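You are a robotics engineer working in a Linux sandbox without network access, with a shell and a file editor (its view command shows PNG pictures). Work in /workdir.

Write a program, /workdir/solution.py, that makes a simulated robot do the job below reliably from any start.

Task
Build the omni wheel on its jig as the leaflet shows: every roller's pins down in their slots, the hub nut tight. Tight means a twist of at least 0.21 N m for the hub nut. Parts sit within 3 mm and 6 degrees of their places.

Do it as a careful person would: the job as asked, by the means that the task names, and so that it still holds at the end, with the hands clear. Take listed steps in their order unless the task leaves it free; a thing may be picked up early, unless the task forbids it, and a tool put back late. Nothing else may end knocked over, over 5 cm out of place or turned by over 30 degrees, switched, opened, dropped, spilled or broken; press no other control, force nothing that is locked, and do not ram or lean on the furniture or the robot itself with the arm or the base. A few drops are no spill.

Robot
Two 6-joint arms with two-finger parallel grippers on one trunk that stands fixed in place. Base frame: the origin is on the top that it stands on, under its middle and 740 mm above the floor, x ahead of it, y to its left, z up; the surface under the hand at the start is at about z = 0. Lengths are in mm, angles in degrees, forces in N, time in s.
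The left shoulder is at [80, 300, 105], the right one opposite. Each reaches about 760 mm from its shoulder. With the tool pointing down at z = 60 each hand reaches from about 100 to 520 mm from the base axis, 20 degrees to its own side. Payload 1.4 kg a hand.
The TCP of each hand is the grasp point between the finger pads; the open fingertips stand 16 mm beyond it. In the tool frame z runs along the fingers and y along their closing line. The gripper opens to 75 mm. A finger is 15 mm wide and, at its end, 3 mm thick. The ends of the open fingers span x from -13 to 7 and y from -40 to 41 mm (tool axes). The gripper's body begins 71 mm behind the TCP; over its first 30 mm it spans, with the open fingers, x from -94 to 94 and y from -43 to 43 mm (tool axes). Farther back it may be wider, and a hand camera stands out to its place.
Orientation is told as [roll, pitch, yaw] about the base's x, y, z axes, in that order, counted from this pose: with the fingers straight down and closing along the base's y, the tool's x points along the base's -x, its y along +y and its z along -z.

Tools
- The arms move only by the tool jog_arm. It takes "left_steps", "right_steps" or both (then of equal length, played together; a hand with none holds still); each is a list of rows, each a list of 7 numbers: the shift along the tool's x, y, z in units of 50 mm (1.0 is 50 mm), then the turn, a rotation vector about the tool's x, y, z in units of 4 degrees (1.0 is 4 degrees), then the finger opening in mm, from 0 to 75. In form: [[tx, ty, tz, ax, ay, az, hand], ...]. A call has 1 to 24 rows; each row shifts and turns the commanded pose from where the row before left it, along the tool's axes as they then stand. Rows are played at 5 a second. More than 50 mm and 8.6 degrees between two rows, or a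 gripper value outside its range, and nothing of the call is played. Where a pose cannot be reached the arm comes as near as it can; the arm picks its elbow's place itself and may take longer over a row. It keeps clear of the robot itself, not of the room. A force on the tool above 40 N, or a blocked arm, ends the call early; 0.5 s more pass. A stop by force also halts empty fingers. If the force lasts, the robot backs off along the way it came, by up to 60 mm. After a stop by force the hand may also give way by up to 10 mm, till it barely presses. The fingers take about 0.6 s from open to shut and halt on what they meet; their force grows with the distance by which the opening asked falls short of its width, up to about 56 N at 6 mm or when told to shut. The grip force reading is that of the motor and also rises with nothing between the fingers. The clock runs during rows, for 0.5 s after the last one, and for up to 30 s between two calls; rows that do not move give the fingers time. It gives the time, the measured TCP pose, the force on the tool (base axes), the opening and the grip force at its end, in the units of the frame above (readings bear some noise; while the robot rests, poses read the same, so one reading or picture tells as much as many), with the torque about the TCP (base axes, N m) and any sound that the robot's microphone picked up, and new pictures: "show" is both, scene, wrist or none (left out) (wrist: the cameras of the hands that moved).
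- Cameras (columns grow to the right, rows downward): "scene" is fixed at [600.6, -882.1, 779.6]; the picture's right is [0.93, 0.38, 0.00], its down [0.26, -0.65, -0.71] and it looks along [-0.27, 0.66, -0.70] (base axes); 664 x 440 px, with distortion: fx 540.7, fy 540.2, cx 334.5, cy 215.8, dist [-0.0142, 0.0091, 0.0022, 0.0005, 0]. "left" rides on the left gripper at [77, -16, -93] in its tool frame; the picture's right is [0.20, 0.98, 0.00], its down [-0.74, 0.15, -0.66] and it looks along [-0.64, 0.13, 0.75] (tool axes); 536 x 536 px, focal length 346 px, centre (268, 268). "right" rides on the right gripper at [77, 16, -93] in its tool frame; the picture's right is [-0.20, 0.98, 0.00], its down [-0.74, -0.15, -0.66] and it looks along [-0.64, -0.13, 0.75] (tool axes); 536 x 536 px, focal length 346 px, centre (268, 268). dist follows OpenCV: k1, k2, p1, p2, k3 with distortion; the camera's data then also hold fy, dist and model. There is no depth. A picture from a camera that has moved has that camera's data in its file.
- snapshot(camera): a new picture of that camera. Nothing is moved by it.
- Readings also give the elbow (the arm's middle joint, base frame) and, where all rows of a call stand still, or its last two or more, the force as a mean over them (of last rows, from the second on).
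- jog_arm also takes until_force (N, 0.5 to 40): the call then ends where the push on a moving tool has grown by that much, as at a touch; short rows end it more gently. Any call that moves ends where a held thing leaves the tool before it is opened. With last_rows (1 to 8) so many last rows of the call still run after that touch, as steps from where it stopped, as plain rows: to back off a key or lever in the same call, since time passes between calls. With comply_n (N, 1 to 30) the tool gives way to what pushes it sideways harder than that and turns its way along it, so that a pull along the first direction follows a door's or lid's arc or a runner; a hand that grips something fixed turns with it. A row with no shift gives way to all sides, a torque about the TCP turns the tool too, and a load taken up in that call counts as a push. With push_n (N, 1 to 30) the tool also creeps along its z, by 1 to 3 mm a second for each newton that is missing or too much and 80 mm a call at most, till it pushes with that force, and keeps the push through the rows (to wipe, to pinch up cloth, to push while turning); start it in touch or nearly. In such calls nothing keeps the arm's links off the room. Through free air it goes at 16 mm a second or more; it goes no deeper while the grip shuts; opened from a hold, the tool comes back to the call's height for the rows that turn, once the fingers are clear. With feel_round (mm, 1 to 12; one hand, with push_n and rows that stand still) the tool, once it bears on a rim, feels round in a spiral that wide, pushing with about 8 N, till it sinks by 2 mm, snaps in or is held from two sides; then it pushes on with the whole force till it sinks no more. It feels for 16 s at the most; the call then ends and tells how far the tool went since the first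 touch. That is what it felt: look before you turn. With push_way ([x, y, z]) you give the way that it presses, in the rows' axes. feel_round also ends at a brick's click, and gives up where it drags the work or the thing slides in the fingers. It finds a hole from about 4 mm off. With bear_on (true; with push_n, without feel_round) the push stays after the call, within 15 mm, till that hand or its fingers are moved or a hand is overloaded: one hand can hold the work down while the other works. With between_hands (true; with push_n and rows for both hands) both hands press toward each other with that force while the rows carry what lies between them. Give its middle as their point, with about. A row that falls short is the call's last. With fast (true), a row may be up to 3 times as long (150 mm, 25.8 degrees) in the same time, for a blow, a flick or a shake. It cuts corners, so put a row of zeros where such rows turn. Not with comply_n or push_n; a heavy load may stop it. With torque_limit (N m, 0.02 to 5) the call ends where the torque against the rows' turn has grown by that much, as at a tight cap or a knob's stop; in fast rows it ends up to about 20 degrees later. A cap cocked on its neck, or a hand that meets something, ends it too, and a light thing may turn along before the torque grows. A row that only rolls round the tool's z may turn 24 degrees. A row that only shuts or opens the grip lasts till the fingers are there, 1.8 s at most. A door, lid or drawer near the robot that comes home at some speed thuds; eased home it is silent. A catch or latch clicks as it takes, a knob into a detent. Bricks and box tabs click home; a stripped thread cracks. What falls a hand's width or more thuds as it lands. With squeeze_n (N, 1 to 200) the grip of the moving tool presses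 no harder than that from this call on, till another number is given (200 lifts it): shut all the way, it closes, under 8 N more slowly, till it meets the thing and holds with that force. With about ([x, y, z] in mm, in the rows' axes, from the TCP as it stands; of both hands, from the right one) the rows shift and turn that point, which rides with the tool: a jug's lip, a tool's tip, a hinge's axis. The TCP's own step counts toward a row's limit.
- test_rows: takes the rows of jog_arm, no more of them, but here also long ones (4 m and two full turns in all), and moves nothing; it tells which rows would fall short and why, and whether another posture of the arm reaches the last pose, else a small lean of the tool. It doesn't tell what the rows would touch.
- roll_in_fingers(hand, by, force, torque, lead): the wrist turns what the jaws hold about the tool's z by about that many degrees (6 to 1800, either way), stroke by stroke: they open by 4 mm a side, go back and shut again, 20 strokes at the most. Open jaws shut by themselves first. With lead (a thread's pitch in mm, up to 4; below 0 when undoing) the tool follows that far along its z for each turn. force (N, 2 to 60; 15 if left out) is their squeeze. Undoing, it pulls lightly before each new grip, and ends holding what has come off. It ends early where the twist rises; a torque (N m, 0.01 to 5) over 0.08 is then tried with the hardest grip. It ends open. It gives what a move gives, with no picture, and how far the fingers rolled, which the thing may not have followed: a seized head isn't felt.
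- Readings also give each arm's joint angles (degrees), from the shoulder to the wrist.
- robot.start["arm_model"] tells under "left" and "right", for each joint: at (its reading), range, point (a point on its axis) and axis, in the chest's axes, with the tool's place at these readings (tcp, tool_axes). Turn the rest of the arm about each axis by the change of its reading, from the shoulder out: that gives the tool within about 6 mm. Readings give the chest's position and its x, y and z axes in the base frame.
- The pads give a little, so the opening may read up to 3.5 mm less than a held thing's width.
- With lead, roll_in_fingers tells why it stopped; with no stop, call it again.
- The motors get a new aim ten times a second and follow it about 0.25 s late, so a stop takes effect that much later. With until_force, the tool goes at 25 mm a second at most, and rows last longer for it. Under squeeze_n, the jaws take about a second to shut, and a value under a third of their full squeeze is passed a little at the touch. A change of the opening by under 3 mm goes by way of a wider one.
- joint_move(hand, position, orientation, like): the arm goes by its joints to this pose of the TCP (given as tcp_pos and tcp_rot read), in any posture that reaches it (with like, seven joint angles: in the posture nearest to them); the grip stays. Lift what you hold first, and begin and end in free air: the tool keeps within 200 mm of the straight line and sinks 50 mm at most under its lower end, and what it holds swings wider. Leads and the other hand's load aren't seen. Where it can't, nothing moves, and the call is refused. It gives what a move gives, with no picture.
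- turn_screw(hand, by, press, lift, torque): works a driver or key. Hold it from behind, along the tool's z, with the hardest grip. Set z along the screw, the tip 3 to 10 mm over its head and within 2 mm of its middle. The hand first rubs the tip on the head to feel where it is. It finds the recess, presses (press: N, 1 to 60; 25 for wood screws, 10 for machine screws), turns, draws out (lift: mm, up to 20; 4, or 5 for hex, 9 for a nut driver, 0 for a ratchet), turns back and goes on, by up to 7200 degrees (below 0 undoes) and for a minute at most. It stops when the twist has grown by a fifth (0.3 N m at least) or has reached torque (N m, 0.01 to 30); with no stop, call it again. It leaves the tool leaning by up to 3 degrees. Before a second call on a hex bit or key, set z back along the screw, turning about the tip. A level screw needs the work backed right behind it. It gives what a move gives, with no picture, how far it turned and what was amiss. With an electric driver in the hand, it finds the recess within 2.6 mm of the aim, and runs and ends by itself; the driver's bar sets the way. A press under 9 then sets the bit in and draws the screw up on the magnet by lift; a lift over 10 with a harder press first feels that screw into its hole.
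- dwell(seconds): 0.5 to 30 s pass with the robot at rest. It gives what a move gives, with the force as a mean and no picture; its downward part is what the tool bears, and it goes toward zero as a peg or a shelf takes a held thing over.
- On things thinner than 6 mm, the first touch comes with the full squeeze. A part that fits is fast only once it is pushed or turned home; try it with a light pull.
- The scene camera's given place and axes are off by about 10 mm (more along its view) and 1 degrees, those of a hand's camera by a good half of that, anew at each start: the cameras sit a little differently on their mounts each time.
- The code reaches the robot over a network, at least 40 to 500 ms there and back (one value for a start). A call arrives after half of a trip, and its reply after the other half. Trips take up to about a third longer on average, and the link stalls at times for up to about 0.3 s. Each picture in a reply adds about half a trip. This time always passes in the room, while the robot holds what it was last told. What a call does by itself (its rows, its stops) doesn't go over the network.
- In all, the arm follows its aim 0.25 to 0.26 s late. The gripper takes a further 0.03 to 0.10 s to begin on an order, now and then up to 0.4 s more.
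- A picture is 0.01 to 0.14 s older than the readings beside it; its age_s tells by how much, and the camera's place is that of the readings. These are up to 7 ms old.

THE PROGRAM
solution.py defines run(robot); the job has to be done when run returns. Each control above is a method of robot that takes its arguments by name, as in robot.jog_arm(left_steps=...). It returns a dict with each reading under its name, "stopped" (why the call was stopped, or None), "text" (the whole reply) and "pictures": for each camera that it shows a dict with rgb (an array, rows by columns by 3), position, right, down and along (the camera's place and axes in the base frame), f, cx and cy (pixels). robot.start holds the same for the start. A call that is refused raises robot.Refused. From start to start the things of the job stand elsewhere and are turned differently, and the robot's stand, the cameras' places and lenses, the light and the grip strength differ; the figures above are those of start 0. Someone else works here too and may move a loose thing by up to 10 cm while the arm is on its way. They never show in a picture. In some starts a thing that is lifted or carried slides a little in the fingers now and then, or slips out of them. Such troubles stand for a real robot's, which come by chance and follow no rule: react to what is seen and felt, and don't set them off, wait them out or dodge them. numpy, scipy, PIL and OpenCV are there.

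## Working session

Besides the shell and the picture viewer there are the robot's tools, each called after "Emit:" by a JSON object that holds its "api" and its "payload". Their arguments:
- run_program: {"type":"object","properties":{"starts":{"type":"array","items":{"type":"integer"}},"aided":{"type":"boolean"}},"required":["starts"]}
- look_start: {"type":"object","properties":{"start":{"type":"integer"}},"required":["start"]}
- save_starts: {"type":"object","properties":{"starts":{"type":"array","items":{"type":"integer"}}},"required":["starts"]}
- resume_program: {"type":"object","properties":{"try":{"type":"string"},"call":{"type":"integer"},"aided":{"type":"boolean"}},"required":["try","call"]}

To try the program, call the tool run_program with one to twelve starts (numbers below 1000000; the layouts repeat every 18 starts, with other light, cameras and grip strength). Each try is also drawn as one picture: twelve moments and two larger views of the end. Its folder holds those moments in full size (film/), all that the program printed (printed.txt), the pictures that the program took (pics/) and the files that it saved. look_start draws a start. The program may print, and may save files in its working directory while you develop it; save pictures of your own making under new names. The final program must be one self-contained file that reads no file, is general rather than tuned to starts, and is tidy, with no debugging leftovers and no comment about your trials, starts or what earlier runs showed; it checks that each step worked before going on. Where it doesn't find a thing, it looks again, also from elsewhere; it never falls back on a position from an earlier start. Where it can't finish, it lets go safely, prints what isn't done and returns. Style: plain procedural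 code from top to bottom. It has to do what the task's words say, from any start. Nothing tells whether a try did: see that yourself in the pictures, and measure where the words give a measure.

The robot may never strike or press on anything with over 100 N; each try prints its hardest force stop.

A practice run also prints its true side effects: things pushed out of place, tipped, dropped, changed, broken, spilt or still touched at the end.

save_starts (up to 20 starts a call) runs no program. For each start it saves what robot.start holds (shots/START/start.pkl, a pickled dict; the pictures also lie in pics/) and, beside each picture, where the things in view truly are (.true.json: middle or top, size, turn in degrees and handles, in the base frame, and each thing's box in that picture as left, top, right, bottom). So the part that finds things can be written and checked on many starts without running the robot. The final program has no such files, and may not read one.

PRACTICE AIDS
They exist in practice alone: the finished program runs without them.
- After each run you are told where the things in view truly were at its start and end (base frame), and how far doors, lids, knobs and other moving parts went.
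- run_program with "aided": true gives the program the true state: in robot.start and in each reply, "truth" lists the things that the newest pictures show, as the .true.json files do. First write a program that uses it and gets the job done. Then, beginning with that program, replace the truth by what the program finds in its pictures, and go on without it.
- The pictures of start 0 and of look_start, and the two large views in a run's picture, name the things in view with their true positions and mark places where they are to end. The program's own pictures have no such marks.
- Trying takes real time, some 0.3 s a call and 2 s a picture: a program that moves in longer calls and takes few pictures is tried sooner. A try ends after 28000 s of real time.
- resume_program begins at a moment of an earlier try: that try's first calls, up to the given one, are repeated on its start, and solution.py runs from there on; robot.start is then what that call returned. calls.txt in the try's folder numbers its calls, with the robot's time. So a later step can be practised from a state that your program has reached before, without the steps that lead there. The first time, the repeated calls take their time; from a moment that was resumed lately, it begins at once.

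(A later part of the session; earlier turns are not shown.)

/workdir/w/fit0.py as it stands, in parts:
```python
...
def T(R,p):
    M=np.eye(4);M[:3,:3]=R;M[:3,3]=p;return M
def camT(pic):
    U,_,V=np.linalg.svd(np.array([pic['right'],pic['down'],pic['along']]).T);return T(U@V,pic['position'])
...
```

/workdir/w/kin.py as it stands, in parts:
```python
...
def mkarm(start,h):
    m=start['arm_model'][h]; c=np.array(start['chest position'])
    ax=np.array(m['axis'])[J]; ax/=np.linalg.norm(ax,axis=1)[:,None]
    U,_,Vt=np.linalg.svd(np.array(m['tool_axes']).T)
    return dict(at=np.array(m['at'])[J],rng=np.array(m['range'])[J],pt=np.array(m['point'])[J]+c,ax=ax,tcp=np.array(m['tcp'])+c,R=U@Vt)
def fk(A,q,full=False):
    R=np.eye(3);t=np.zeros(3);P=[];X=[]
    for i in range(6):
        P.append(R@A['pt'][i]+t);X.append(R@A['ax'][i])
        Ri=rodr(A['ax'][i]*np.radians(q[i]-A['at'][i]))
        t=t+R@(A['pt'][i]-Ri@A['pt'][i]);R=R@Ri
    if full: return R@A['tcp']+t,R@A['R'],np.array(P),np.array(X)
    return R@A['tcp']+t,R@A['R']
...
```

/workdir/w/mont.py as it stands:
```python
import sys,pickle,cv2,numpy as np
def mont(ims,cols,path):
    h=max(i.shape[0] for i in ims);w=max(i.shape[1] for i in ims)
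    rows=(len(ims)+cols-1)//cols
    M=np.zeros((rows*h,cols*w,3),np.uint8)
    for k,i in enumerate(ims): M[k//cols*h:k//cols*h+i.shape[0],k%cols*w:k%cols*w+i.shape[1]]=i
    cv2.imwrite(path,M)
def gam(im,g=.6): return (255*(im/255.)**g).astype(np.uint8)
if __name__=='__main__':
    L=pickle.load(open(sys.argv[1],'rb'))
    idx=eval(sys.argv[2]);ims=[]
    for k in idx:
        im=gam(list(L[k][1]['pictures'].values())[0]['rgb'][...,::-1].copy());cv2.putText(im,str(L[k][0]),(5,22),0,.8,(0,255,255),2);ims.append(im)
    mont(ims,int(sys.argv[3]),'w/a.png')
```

View /workdir/w/a.png

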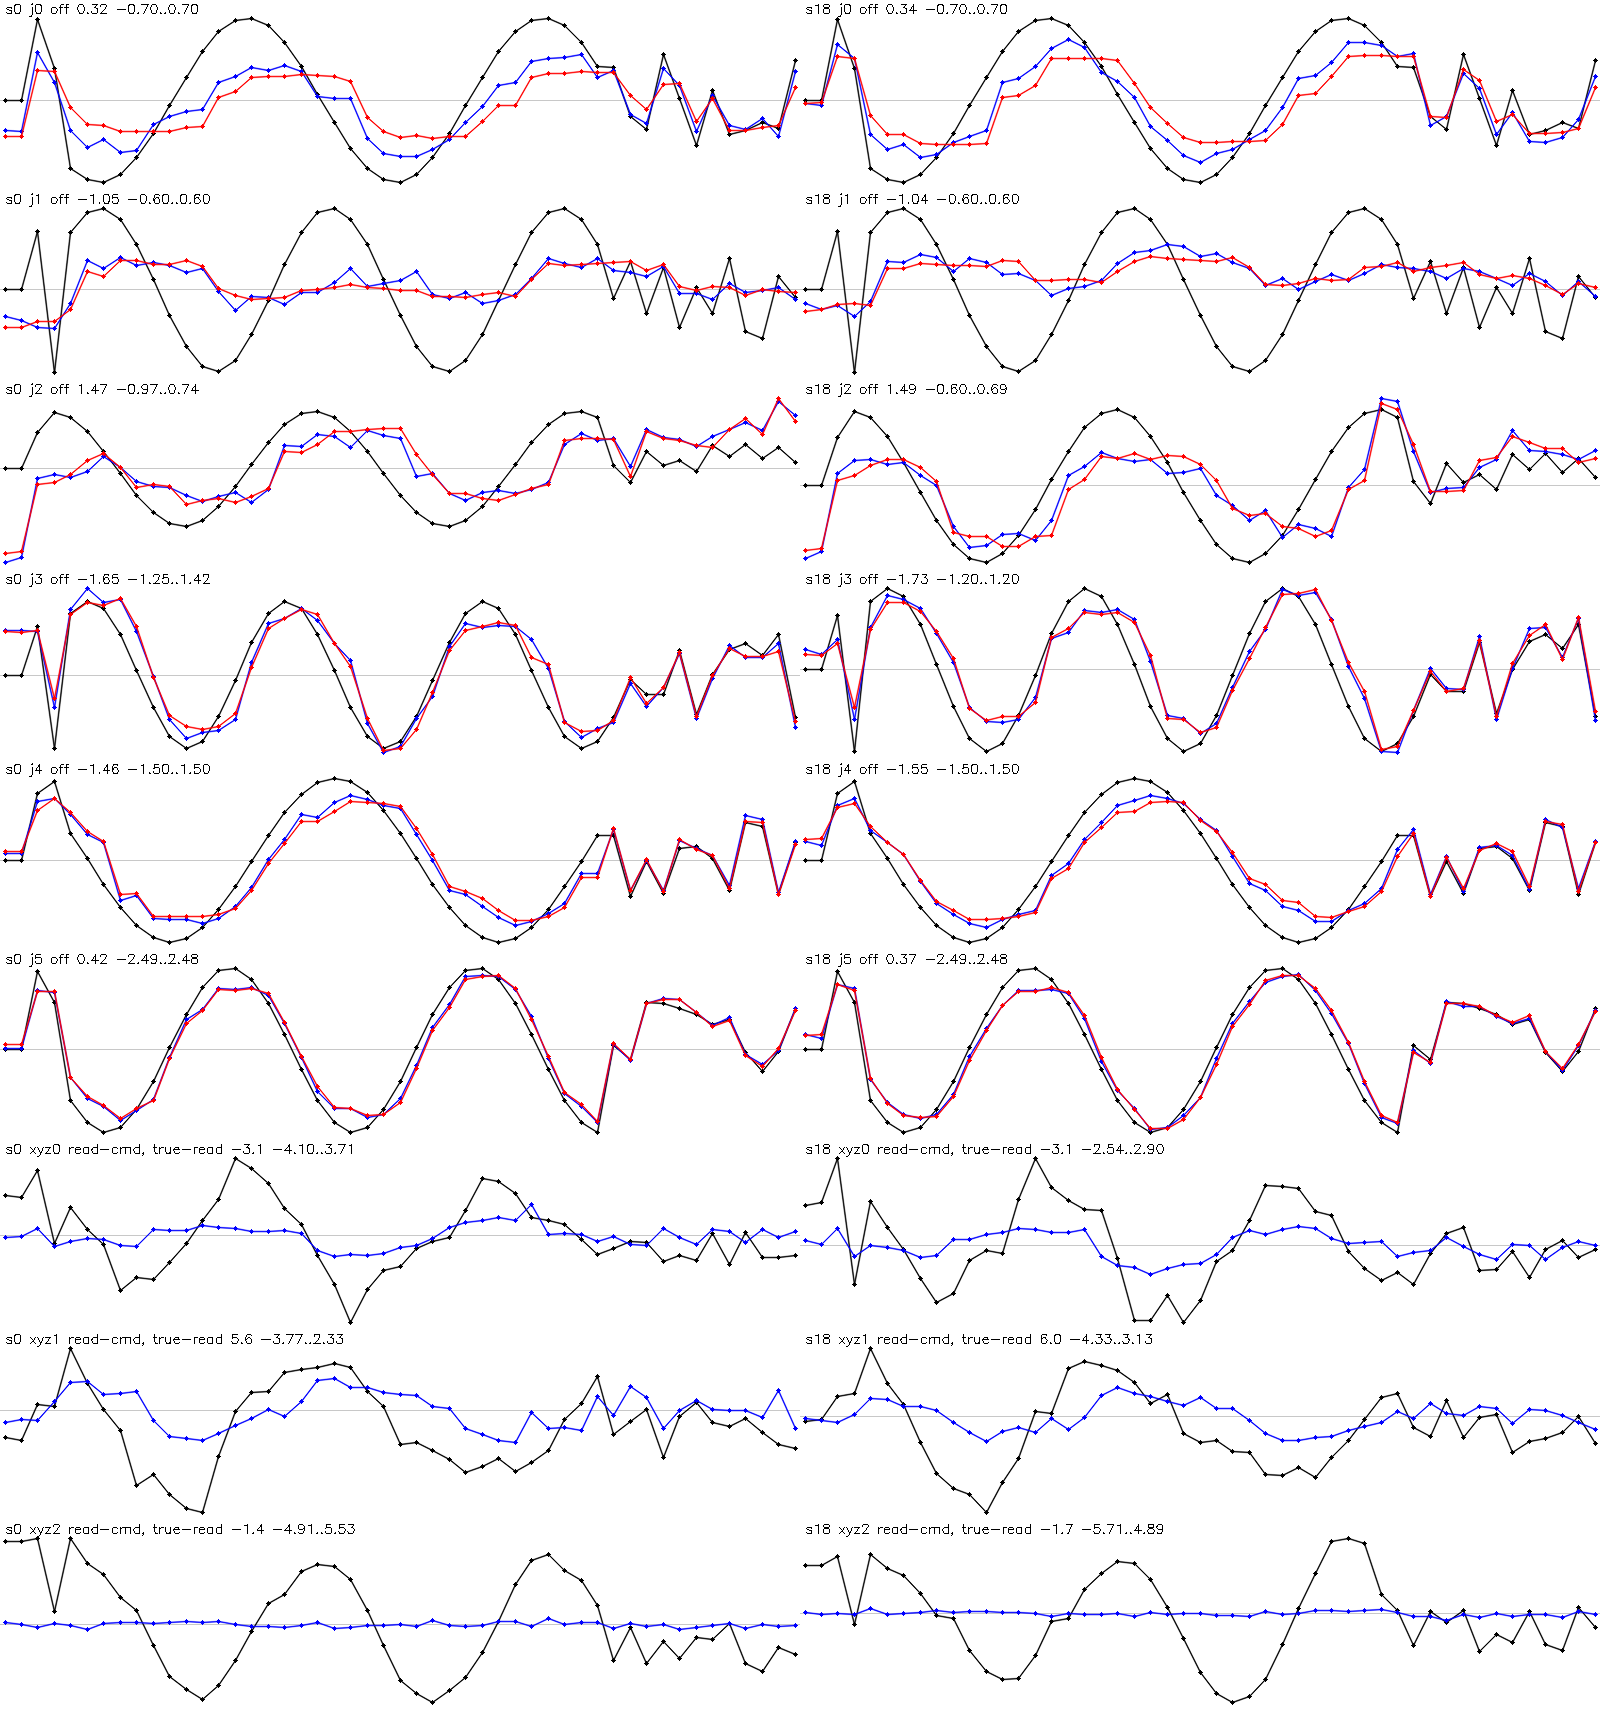

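```bash
cd /workdir; cat > w/t11.py <<'E'
from fit0 import *
np.set_printoptions(suppress=True,linewidth=150,precision=2)
D=pickle.load(open('w/dyn.pkl','rb'))
al=np.array([-.6430,-.1331,.7542]);ri=np.array([-.2028,.9792,0]);U,_,Vt=np.linalg.svd(np.array([ri,np.cross(al,ri),al]).T);X0=T(U@Vt,[77.5,16.1,-93.5])
for s in (0,18):
    st=pickle.load(open(f'shots/{s}/start.pkl','rb'));A=mkarm(st,'right');d=D[s]
    L=pickle.load(open(f'runs/006_start{s}/log.pkl','rb'))
    pj=np.array([fk(A,q)[0] for q in d[:,6:12]]);pc=np.array([(camT(r['pictures']['right'])@np.linalg.inv(X0))[:3,3] for _,r in L]);pr=d[:,27:30];pt=d[:,30:33]
    print('joint-true',(pj-pt).std(0),'cam-true',(pc-pt).std(0),'tcp-true',(pr-pt).std(0))
    print('joint-tcp',(pj-pr).std(0),(pj-pr).mean(0),'cam-tcp',(pc-pr).std(0),(pc-pr).mean(0),'cam-joint',(pc-pj).std(0))
    print('q-true',(d[:,6:12]-d[:,18:24]).std(0),'qr-true',(d[:,12:18]-d[:,18:24]).std(0))
    e=(pt-d[:,24:27])[37:];print((e-e.mean(0)).T)
    print(((d[:,18:24]-d[:,:6])[37:]-(d[:,18:24]-d[:,:6]).mean(0)).T)
    print(np.c_[d[:,0]-d[0,0],d[:,6]-d[0,0],d[:,18]-d[0,0]][8:26].T)
E
python3 w/t11.py
```

```text
joint-true [0.48 0.69 0.23] cam-true [0.46 0.67 0.16] tcp-true [0.49 0.67 0.16]
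joint-tcp [0.21 0.22 0.18] [ 0.03 -0.16  0.17] cam-tcp [0.24 0.24 0.16] [-1.23  0.91  0.36] cam-joint [0.27 0.28 0.25]
q-true [0.13 0.04 0.04 0.07 0.07 0.06] qr-true [0.13 0.05 0.07 0.09 0.08 0.06]
[[ 0.12  0.08 -0.01 -0.11 -0.27 -0.84  1.18 -0.39  0.59  0.   -0.35  0.01]
 [-0.48  1.08  1.12 -1.83  0.35  1.26  0.18 -0.03  0.3  -0.49  0.05 -1.5 ]
 [-0.86  1.56 -0.94  0.55 -0.8   0.68  0.66  1.77 -1.07 -1.36  0.1  -0.28]]
[[ 0.03  0.25  0.24 -0.19  0.19  0.27  0.    0.1   0.07  0.02  0.09 -0.16]
 [ 0.27  0.    0.31  0.02  0.31 -0.02  0.2  -0.21  0.27  0.36 -0.11  0.04]
 [ 0.28  0.08  0.23  0.31  0.22  0.29 -0.01  0.29  0.29  0.27  0.53  0.45]
 [-0.14 -0.07 -0.23  0.04 -0.11 -0.13 -0.11 -0.06 -0.31 -0.1  -0.37 -0.16]
 [ 0.06  0.06 -0.01 -0.03  0.12 -0.11  0.   -0.03 -0.02  0.03 -0.05 -0.08]
 [ 0.04 -0.06 -0.08  0.06  0.22  0.02 -0.09 -0.08 -0.13  0.09  0.05 -0.11]]
[[-0.49 -0.29 -0.05  0.19  0.41  0.58  0.68  0.7   0.63  0.49  0.29  0.05 -0.19 -0.41 -0.58 -0.68 -0.7  -0.63]
 [-0.43 -0.23 -0.13 -0.13 -0.13  0.17  0.17  0.27  0.27  0.27  0.17  0.07 -0.03 -0.03 -0.33 -0.43 -0.53 -0.53]
 [ 0.06  0.05  0.05  0.09  0.1   0.35  0.4   0.51  0.52  0.52  0.54  0.53  0.52  0.48  0.17  0.05  0.01  0.02]]
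joint-true [0.45 0.67 0.22] cam-true [0.42 0.65 0.14] tcp-true [0.41 0.61 0.14]
joint-tcp [0.19 0.23 0.21] [0.06 0.1  0.08] cam-tcp [0.18 0.19 0.14] [ 1.08 -0.48  0.31] cam-joint [0.21 0.25 0.23]
q-true [0.12 0.04 0.05 0.06 0.07 0.06] qr-true [0.11 0.05 0.06 0.06 0.08 0.06]
[[-1.08 -0.    1.09  0.99 -0.69 -0.8   0.29 -0.63 -0.16  0.53  0.16  0.3 ]
 [-0.02  0.2   1.4  -0.39  0.94  0.99 -1.45 -0.27 -0.2  -0.16  0.26 -1.28]
 [-1.04  1.12  0.18  1.36 -1.49 -0.13 -0.82  1.25 -0.85 -1.49  1.67  0.23]]
[[ 0.14  0.05  0.15 -0.09  0.2   0.25 -0.15  0.06  0.02 -0.04  0.05 -0.18]
 [ 0.13 -0.12  0.27 -0.03  0.32 -0.01  0.2  -0.22  0.26  0.25 -0.13 -0.  ]
 [ 0.34  0.15 -0.17 -0.02  0.16  0.3   0.19  0.26  0.09  0.24  0.01  0.2 ]
 [-0.03 -0.07 -0.11 -0.05 -0.07 -0.16 -0.02 -0.03  0.04 -0.28 -0.01 -0.03]
 [-0.04 -0.06  0.02  0.03 -0.09 -0.02  0.08  0.   -0.03 -0.01 -0.01 -0.05]
 [-0.22 -0.14 -0.06 -0.06  0.01 -0.06  0.02  0.09 -0.01  0.06  0.18 -0.13]]
[[-0.49 -0.29 -0.05  0.19  0.41  0.58  0.68  0.7   0.63  0.49  0.29  0.05 -0.19 -0.41 -0.58 -0.68 -0.7  -0.63]
 [-0.51 -0.41 -0.31 -0.21  0.19  0.19  0.29  0.49  0.49  0.49  0.19  0.19 -0.01 -0.21 -0.31 -0.51 -0.51 -0.51]
 [-0.04 -0.04 -0.04 -0.03  0.36  0.38  0.46  0.69  0.69  0.69  0.69  0.68  0.48  0.27  0.14  0.02 -0.02 -0.03]]
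```

```bash
cd /workdir; cat > w/t12.py <<'E'
from fit0 import *
import json
np.set_printoptions(suppress=True,linewidth=170,precision=2)
def sc(s): return pickle.load(open(f'shots/{s}/start.pkl','rb'))['pictures']['scene']
def ps(p,X): Y=np.linalg.inv(camT(p))@np.r_[X,1];return Y[:2]/Y[2]*p['f']+[p['cx'],p['cy']]
def tri(o):
    r=least_squares(lambda X:np.concatenate([ps(sc(s),X)-u for s,u in o]),[0,0,300.]);return r.x,np.abs(r.fun).max()
print('head',tri([(1,(157,85)),(12,(175,42)),(8,(40,228)),(11,(30,78))]))
print('knee',tri([(1,(150,130)),(9,(346,28)),(8,(62,266))]))
print('pole foot',tri([(1,(232,233)),(9,(297,315)),(8,(190,258)),(14,(135,175)),(13,(168,325))]))
print('base top',tri([(1,(241,247)),(9,(293,348)),(14,(143,186)),(13,(176,333))]))
def onz(p,u,z):
    C=camT(p);d=C[:3,:3]@np.r_[(np.array(u)-[p['cx'],p['cy']])/p['f'],1];return C[:3,3]+d*(z-C[2,3])/d[2]
p=sc(0);print([onz(p,u,z) for u,z in (((422,143),0),((537,259),0),((491,29),265),((644,127),265),((609,230),0))])
p=sc(16);print([onz(p,u,z) for u,z in (((276,110),0),((435,113),0),((269,5),265),((450,7),265))])
for s in range(0,36,3):
    p=sc(s);im=p['rgb'].astype(float);o={}
    for t in json.load(open(f'shots/{s}/pics/000_scene.true.json'))['things']:
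        if t['name'] in('roller','hub nut') or 1:
            b=t['box'];c=im[b[1]:b[3]+1,b[0]:b[2]+1].reshape(-1,3)
            k=np.argsort(c[:,2]/(c[:,0]+5) if t['name'] in('roller','hub nut') else -c[:,0] if 'middle' in t['name'] else c[:,2]);o[t['name']]=np.median(c[k[:len(k)//4+1]],0).astype(int)
    bl=(im[...,2]-im[...,0])/(im[...,2]+im[...,0]+10)
    print(s,p['f'],p.get('dist'),np.median(im[bl>.15],0),[o.get(k) for k in('roller','hub nut','middle spoke plate','cover plate')])
al=[]
for s in range(36):
    for t in json.load(open(f'shots/{s}/pics/000_scene.true.json'))['things']:
        if t['name']=='roller' and s in (15,5,1,4,7,10): al.append((s,*map(int,t['centre'][:2])))
print(al)
E
python3 w/t12.py | sed 's/array//g'
```

```text
head (([-111.64,   -0.27,  649.98]), np.float64(11.283542177236399))
knee (([-146.68,  -14.34,  560.9 ]), np.float64(14.598873693790637))
pole foot (([13.65, -3.36, 98.05]), np.float64(14.714603081307132))
base top (([12.92, -1.22, 33.04]), np.float64(7.502286716041169))
[([404.36, 154.5 ,   0.  ]), ([ 704.12, -115.02,   -0.  ]), ([498.98, 234.93, 265.  ]), ([793.51, -20.95, 265.  ]), ([827.57,  17.31,   0.  ])]
[([432.86, 130.18,   0.  ]), ([ 739.36, -168.51,    0.  ]), ([535.92, 231.05, 265.  ]), ([837.33, -58.11, 265.  ])]
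0 540.7 [-0.01  0.01  0.    0.    0.  ] [ 71.  93. 112.] [([147,  57,  18]), ([58, 41,  6]), ([162, 154, 140]), ([24, 25, 27])]Traceback (most recent call last):
  File "/workdir/w/t12.py", line 20, in <module>
    b=t['box'];c=im[b[1]:b[3]+1,b[0]:b[2]+1].reshape(-1,3)
      ~^^^^^^^
KeyError: 'box'
```

```bash
cd /workdir; ls; ls w; ls runs; cat solution.py | head -150
```

```text
pics
runs
shots
solution.py
start0
w
a.png
allfit.pkl
dyn.pkl
fake.py
fing.pkl
fit0.py
hubfit.pkl
kin.py
m0.png
m1.png
m2.png
mont.py
plot.py
t1.py
t10.py
t11.py
t12.py
t2.py
t3.py
t4.py
t5.py
t6.py
t7.py
t8.py
t9.py
tab.py
x1.py
x2.py
x3.py
xlib.py
xlib2.py
zoom.py
002_start0
003_start0
005_start0
006_start0
006_start18
import numpy as np
from scipy.spatial.transform import Rotation as Rot
J=[0,1,3,4,5,6]
def rodr(v):
    t=np.linalg.norm(v)
    if t<1e-12: return np.eye(3)
    k=v/t;K=np.array([[0,-k[2],k[1]],[k[2],0,-k[0]],[-k[1],k[0],0]])
    return np.eye(3)+np.sin(t)*K+(1-np.cos(t))*K@K
def mkarm(start,h):
    m=start['arm_model'][h]; c=np.array(start['chest position'])
    ax=np.array(m['axis'])[J]; ax/=np.linalg.norm(ax,axis=1)[:,None]
    U,_,Vt=np.linalg.svd(np.array(m['tool_axes']).T)
    return dict(at=np.array(m['at'])[J],rng=np.array(m['range'])[J],pt=np.array(m['point'])[J]+c,ax=ax,tcp=np.array(m['tcp'])+c,R=U@Vt)
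def fk(A,q,full=False):
    R=np.eye(3);t=np.zeros(3);P=[];X=[]
    for i in range(6):
        P.append(R@A['pt'][i]+t);X.append(R@A['ax'][i])
        Ri=rodr(A['ax'][i]*np.radians(q[i]-A['at'][i]))
        t=t+R@(A['pt'][i]-Ri@A['pt'][i]);R=R@Ri
    if full: return R@A['tcp']+t,R@A['R'],np.array(P),np.array(X)
    return R@A['tcp']+t,R@A['R']
def ik(A,p,R,q0=None,it=40):
    q=np.array(A['at'] if q0 is None else q0,float)
    for _ in range(it):
        pp,RR,P,X=fk(A,q,True)
        e=np.r_[p-pp,200*Rot.from_matrix(R@RR.T).as_rotvec()]
        if np.linalg.norm(e)<.05: break
        Jm=np.vstack([np.cross(X,pp-P).T,200*X.T])
        dq=np.degrees(np.linalg.solve(Jm.T@Jm+20*np.eye(6),Jm.T@e))
        q+=dq*min(1,25/np.abs(dq).max())
        q[2]=max(q[2],0)
    return q,np.linalg.norm(e),np.minimum(q-A['rng'][:,0],A['rng'][:,1]-q)
import numpy as np, pickle, time
from scipy.spatial.transform import Rotation as Rot
R0=np.diag([-1.,1,-1])
def rpy2R(r): return Rot.from_euler('xyz',r,degrees=True).as_matrix()@R0
def R2rpy(R): return Rot.from_matrix(R@R0).as_euler('xyz',degrees=True)
LOG=[]
def keep(tag,r):
    LOG.append((tag,r))
    return r
def dump(): pickle.dump(LOG,open('log.pkl','wb'))
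def brief(r,h):
    return f"t={r['time']} p={r[h+'_tcp_pos']} r={r[h+'_tcp_rot']} F={r[h+'_wrist_force']} o={r[h+'_opening']} q={r[h+'_joint angles']} stop={r['stopped']}"
CMD={}
def rows_to(p0,Ra,p1,Rb,grip,step=30,ang=6):
    rv=Rot.from_matrix(Ra.T@Rb).as_rotvec()
    n=int(max(1,np.ceil(np.linalg.norm(p1-p0)/step),np.ceil(np.degrees(np.linalg.norm(rv))/ang)))
    rows=[];R=Ra
    for i in range(n):
        rows.append(list(R.T@(p1-p0)/n/50)+list(np.degrees(rv)/n/4)+[grip])
        R=R@Rot.from_rotvec(rv/n).as_matrix()
    return [[float(x) for x in r] for r in rows]
def goto(robot,h,p,R,grip=75,step=30,ang=6,**kw):
    p=np.array(p,float)
    rows=rows_to(*CMD[h],p,R,grip,step,ang)
    for i in range(0,len(rows),24):
        r=robot.jog_arm(**{h+'_steps':rows[i:i+24]},**kw)
    CMD[h]=(p,R)
    return r
def init(robot):
    for h in ('left','right'):
        CMD[h]=(np.array(robot.start[h+'_tcp_pos']),rpy2R(robot.start[h+'_tcp_rot']))
CAMP={'left':np.array([77,-16,-93.]),'right':np.array([77,16,-93.])}
CAMA={'left':np.array([-.64,.13,.75]),'right':np.array([-.64,-.13,.75])}
def viewpose(h,target,rpy,dist,up=0.0):
    R=rpy2R(rpy)
    a=CAMA[h]+up*np.array([.74,0,.66]); a/=np.linalg.norm(a)
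    return np.array(target)-R@(CAMP[h]+a*dist),R
BASE={'left':np.array([60,300.]),'right':np.array([60,-300.])}
def oriented(h,xy,tilt,roll,side=0):
    d=np.array(xy[:2])-BASE[h]; az=np.degrees(np.arctan2(d[1],d[0]))
    return rpy2R([side,-tilt,az])@Rot.from_euler('z',-roll,degrees=True).as_matrix()
def viewpose2(h,target,tilt,roll,dist,up=.35,side=0):
    R=oriented(h,target,tilt,roll,side)
    a=CAMA[h]+up*np.array([.74,0,.66]); a/=np.linalg.norm(a)
    for _ in range(3):
        p=np.array(target)-R@(CAMP[h]+a*dist)
        R=oriented(h,p,tilt,roll,side)
    return np.array(target)-R@(CAMP[h]+a*dist),R
ARM={}
def T(R,p):
    M=np.eye(4);M[:3,:3]=R;M[:3,3]=p;return M
def note(r):
    for h in ARM:
        a=ARM[h];a['read']=T(rpy2R(r[h+'_tcp_rot']),r[h+'_tcp_pos']);a['q']=np.array(r[h+'_joint angles'])[J];a['open']=r[h+'_opening'];a['F']=np.array(r[h+'_wrist_force'])
def init(robot):
    for h in ('left','right'): ARM[h]=mkarm(robot.start,h)
    note(robot.start)
    for a in ARM.values(): a['cmd']=a['read'].copy();a['grip']=75
def play(robot,h,poses,grip=None,step=40,ang=8,**kw):
    a=ARM[h];rows=[];c=a['cmd']
    if grip is not None: a['grip']=grip
    for P in poses:
        rows+=rows_to(c[:3,3],c[:3,:3],P[:3,3],P[:3,:3],a['grip'],step,ang);c=P
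    a['cmd']=c.copy()
    for i in range(0,len(rows),24):
        r=robot.jog_arm(**{h+'_steps':rows[i:i+24]},**kw);note(r)
        odd=[k+': '+str(r[k]) for k in r if 'reach' in k]
        if r['stopped'] or odd:
            print('  !!',r['stopped'],odd);a['cmd']=a['read'].copy();break
    return r
def jpath(h,qs):
    a=ARM[h];q=ik(a,a['cmd'][:3,3],a['cmd'][:3,:3],a['q'])[0];out=[]
    for q1 in qs:
        p0,Ra=fk(a,q);p1,Rb=fk(a,q1)
        n=int(np.ceil(max(np.linalg.norm(p1-p0)/35,np.abs(q1-q).max()/6,np.degrees(Rot.from_matrix(Ra.T@Rb).magnitude())/7,1)))
        for k in range(1,n+1):
            p,R=fk(a,q+(q1-q)*k/n);out.append(T(R,p))
        q=q1
    return out
def solve(h,P):
    q,e,m=ik(ARM[h],P[:3,3],P[:3,:3],[ARM[h]['q'][0],25,75,60,90,0])
    assert e<.5 and m.min()>0,(q,e,m)
    return q
def lifted(h,q,z=175):
    a=ARM[h];q=q.copy()
    while fk(a,q)[0][2]<z:
        p,R=fk(a,q);d=p[:2]-BASE[h];d/=np.linalg.norm(d)
        for t in range(0,60,2):
            q2,e,m=ik(a,p+[0,0,20],rodr(np.radians(t)*np.array([d[1],-d[0],0]))@R,q)
            if e<.5 and m.min()>1 and q2[2]>15: break
        q=q2
    return q
def travel(robot,h,P,grip=None,z=175):
    a=ARM[h];q1=solve(h,P);q0=solve(h,a['cmd'])
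    return play(robot,h,jpath(h,[lifted(h,q0,z),lifted(h,q1,z),q1]),grip)
def snap(robot,h,tag):
    r=robot.snapshot(camera=h);r['arms']={k:{n:np.copy(ARM[k][n]) for n in ('read','cmd','q','open','F')} for k in ARM};return keep(tag,r)
def VP(*a):
    p,R=viewpose2(*a);return T(R,p)
def QP(h,q):
    p,R=fk(ARM[h],q);return T(R,p)
def run(robot):
    init(robot);h='right';rg=np.random.default_rng(1)
    P=T(rpy2R([0,0,-45+72-180+90+72]),[416+49*np.cos(np.radians(99)),-147+49*np.sin(np.radians(99)),100])
    P=T(rpy2R([0,0,81]),[416+55*np.cos(np.radians(171)),-147+55*np.sin(np.radians(171)),95])
    U=P.copy();U[2,3]=150
    travel(robot,h,U,30);play(robot,h,[P],step=15);q0=solve(h,P);print(q0)
    snap(robot,h,('start',q0))
    d=np.zeros(6);A=np.array([.7,.6,.6,1.2,1.5,2.5]);ph=rg.uniform(0,6,6)
    for k in range(36):
        d=A*np.sin(ph*min(k/3,1)+k*2*np.pi/np.array([18,14,16,12,20,15]))
        play(robot,h,[QP(h,q0+d)]);snap(robot,h,('w',q0+d))
    for k in range(12):
        d=A*rg.uniform(-1,1,6)*.6;mode=k%3
        if mode==0: seq=[1,-.85,.7,-.55,.4,-.25,.1,0]
        elif mode==1: seq=np.repeat([.8,-.65,.5,-.4,.3,-.2,.1,0],2)
        else: seq=[.6,-.6,.5,-.5,.4,-.4,.3,-.3,.2,-.2,.1,-.1,0]
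        play(robot,h,[QP(h,q0+d+A*s) for s in seq]);snap(robot,h,(f'd{mode}',q0+d))
```

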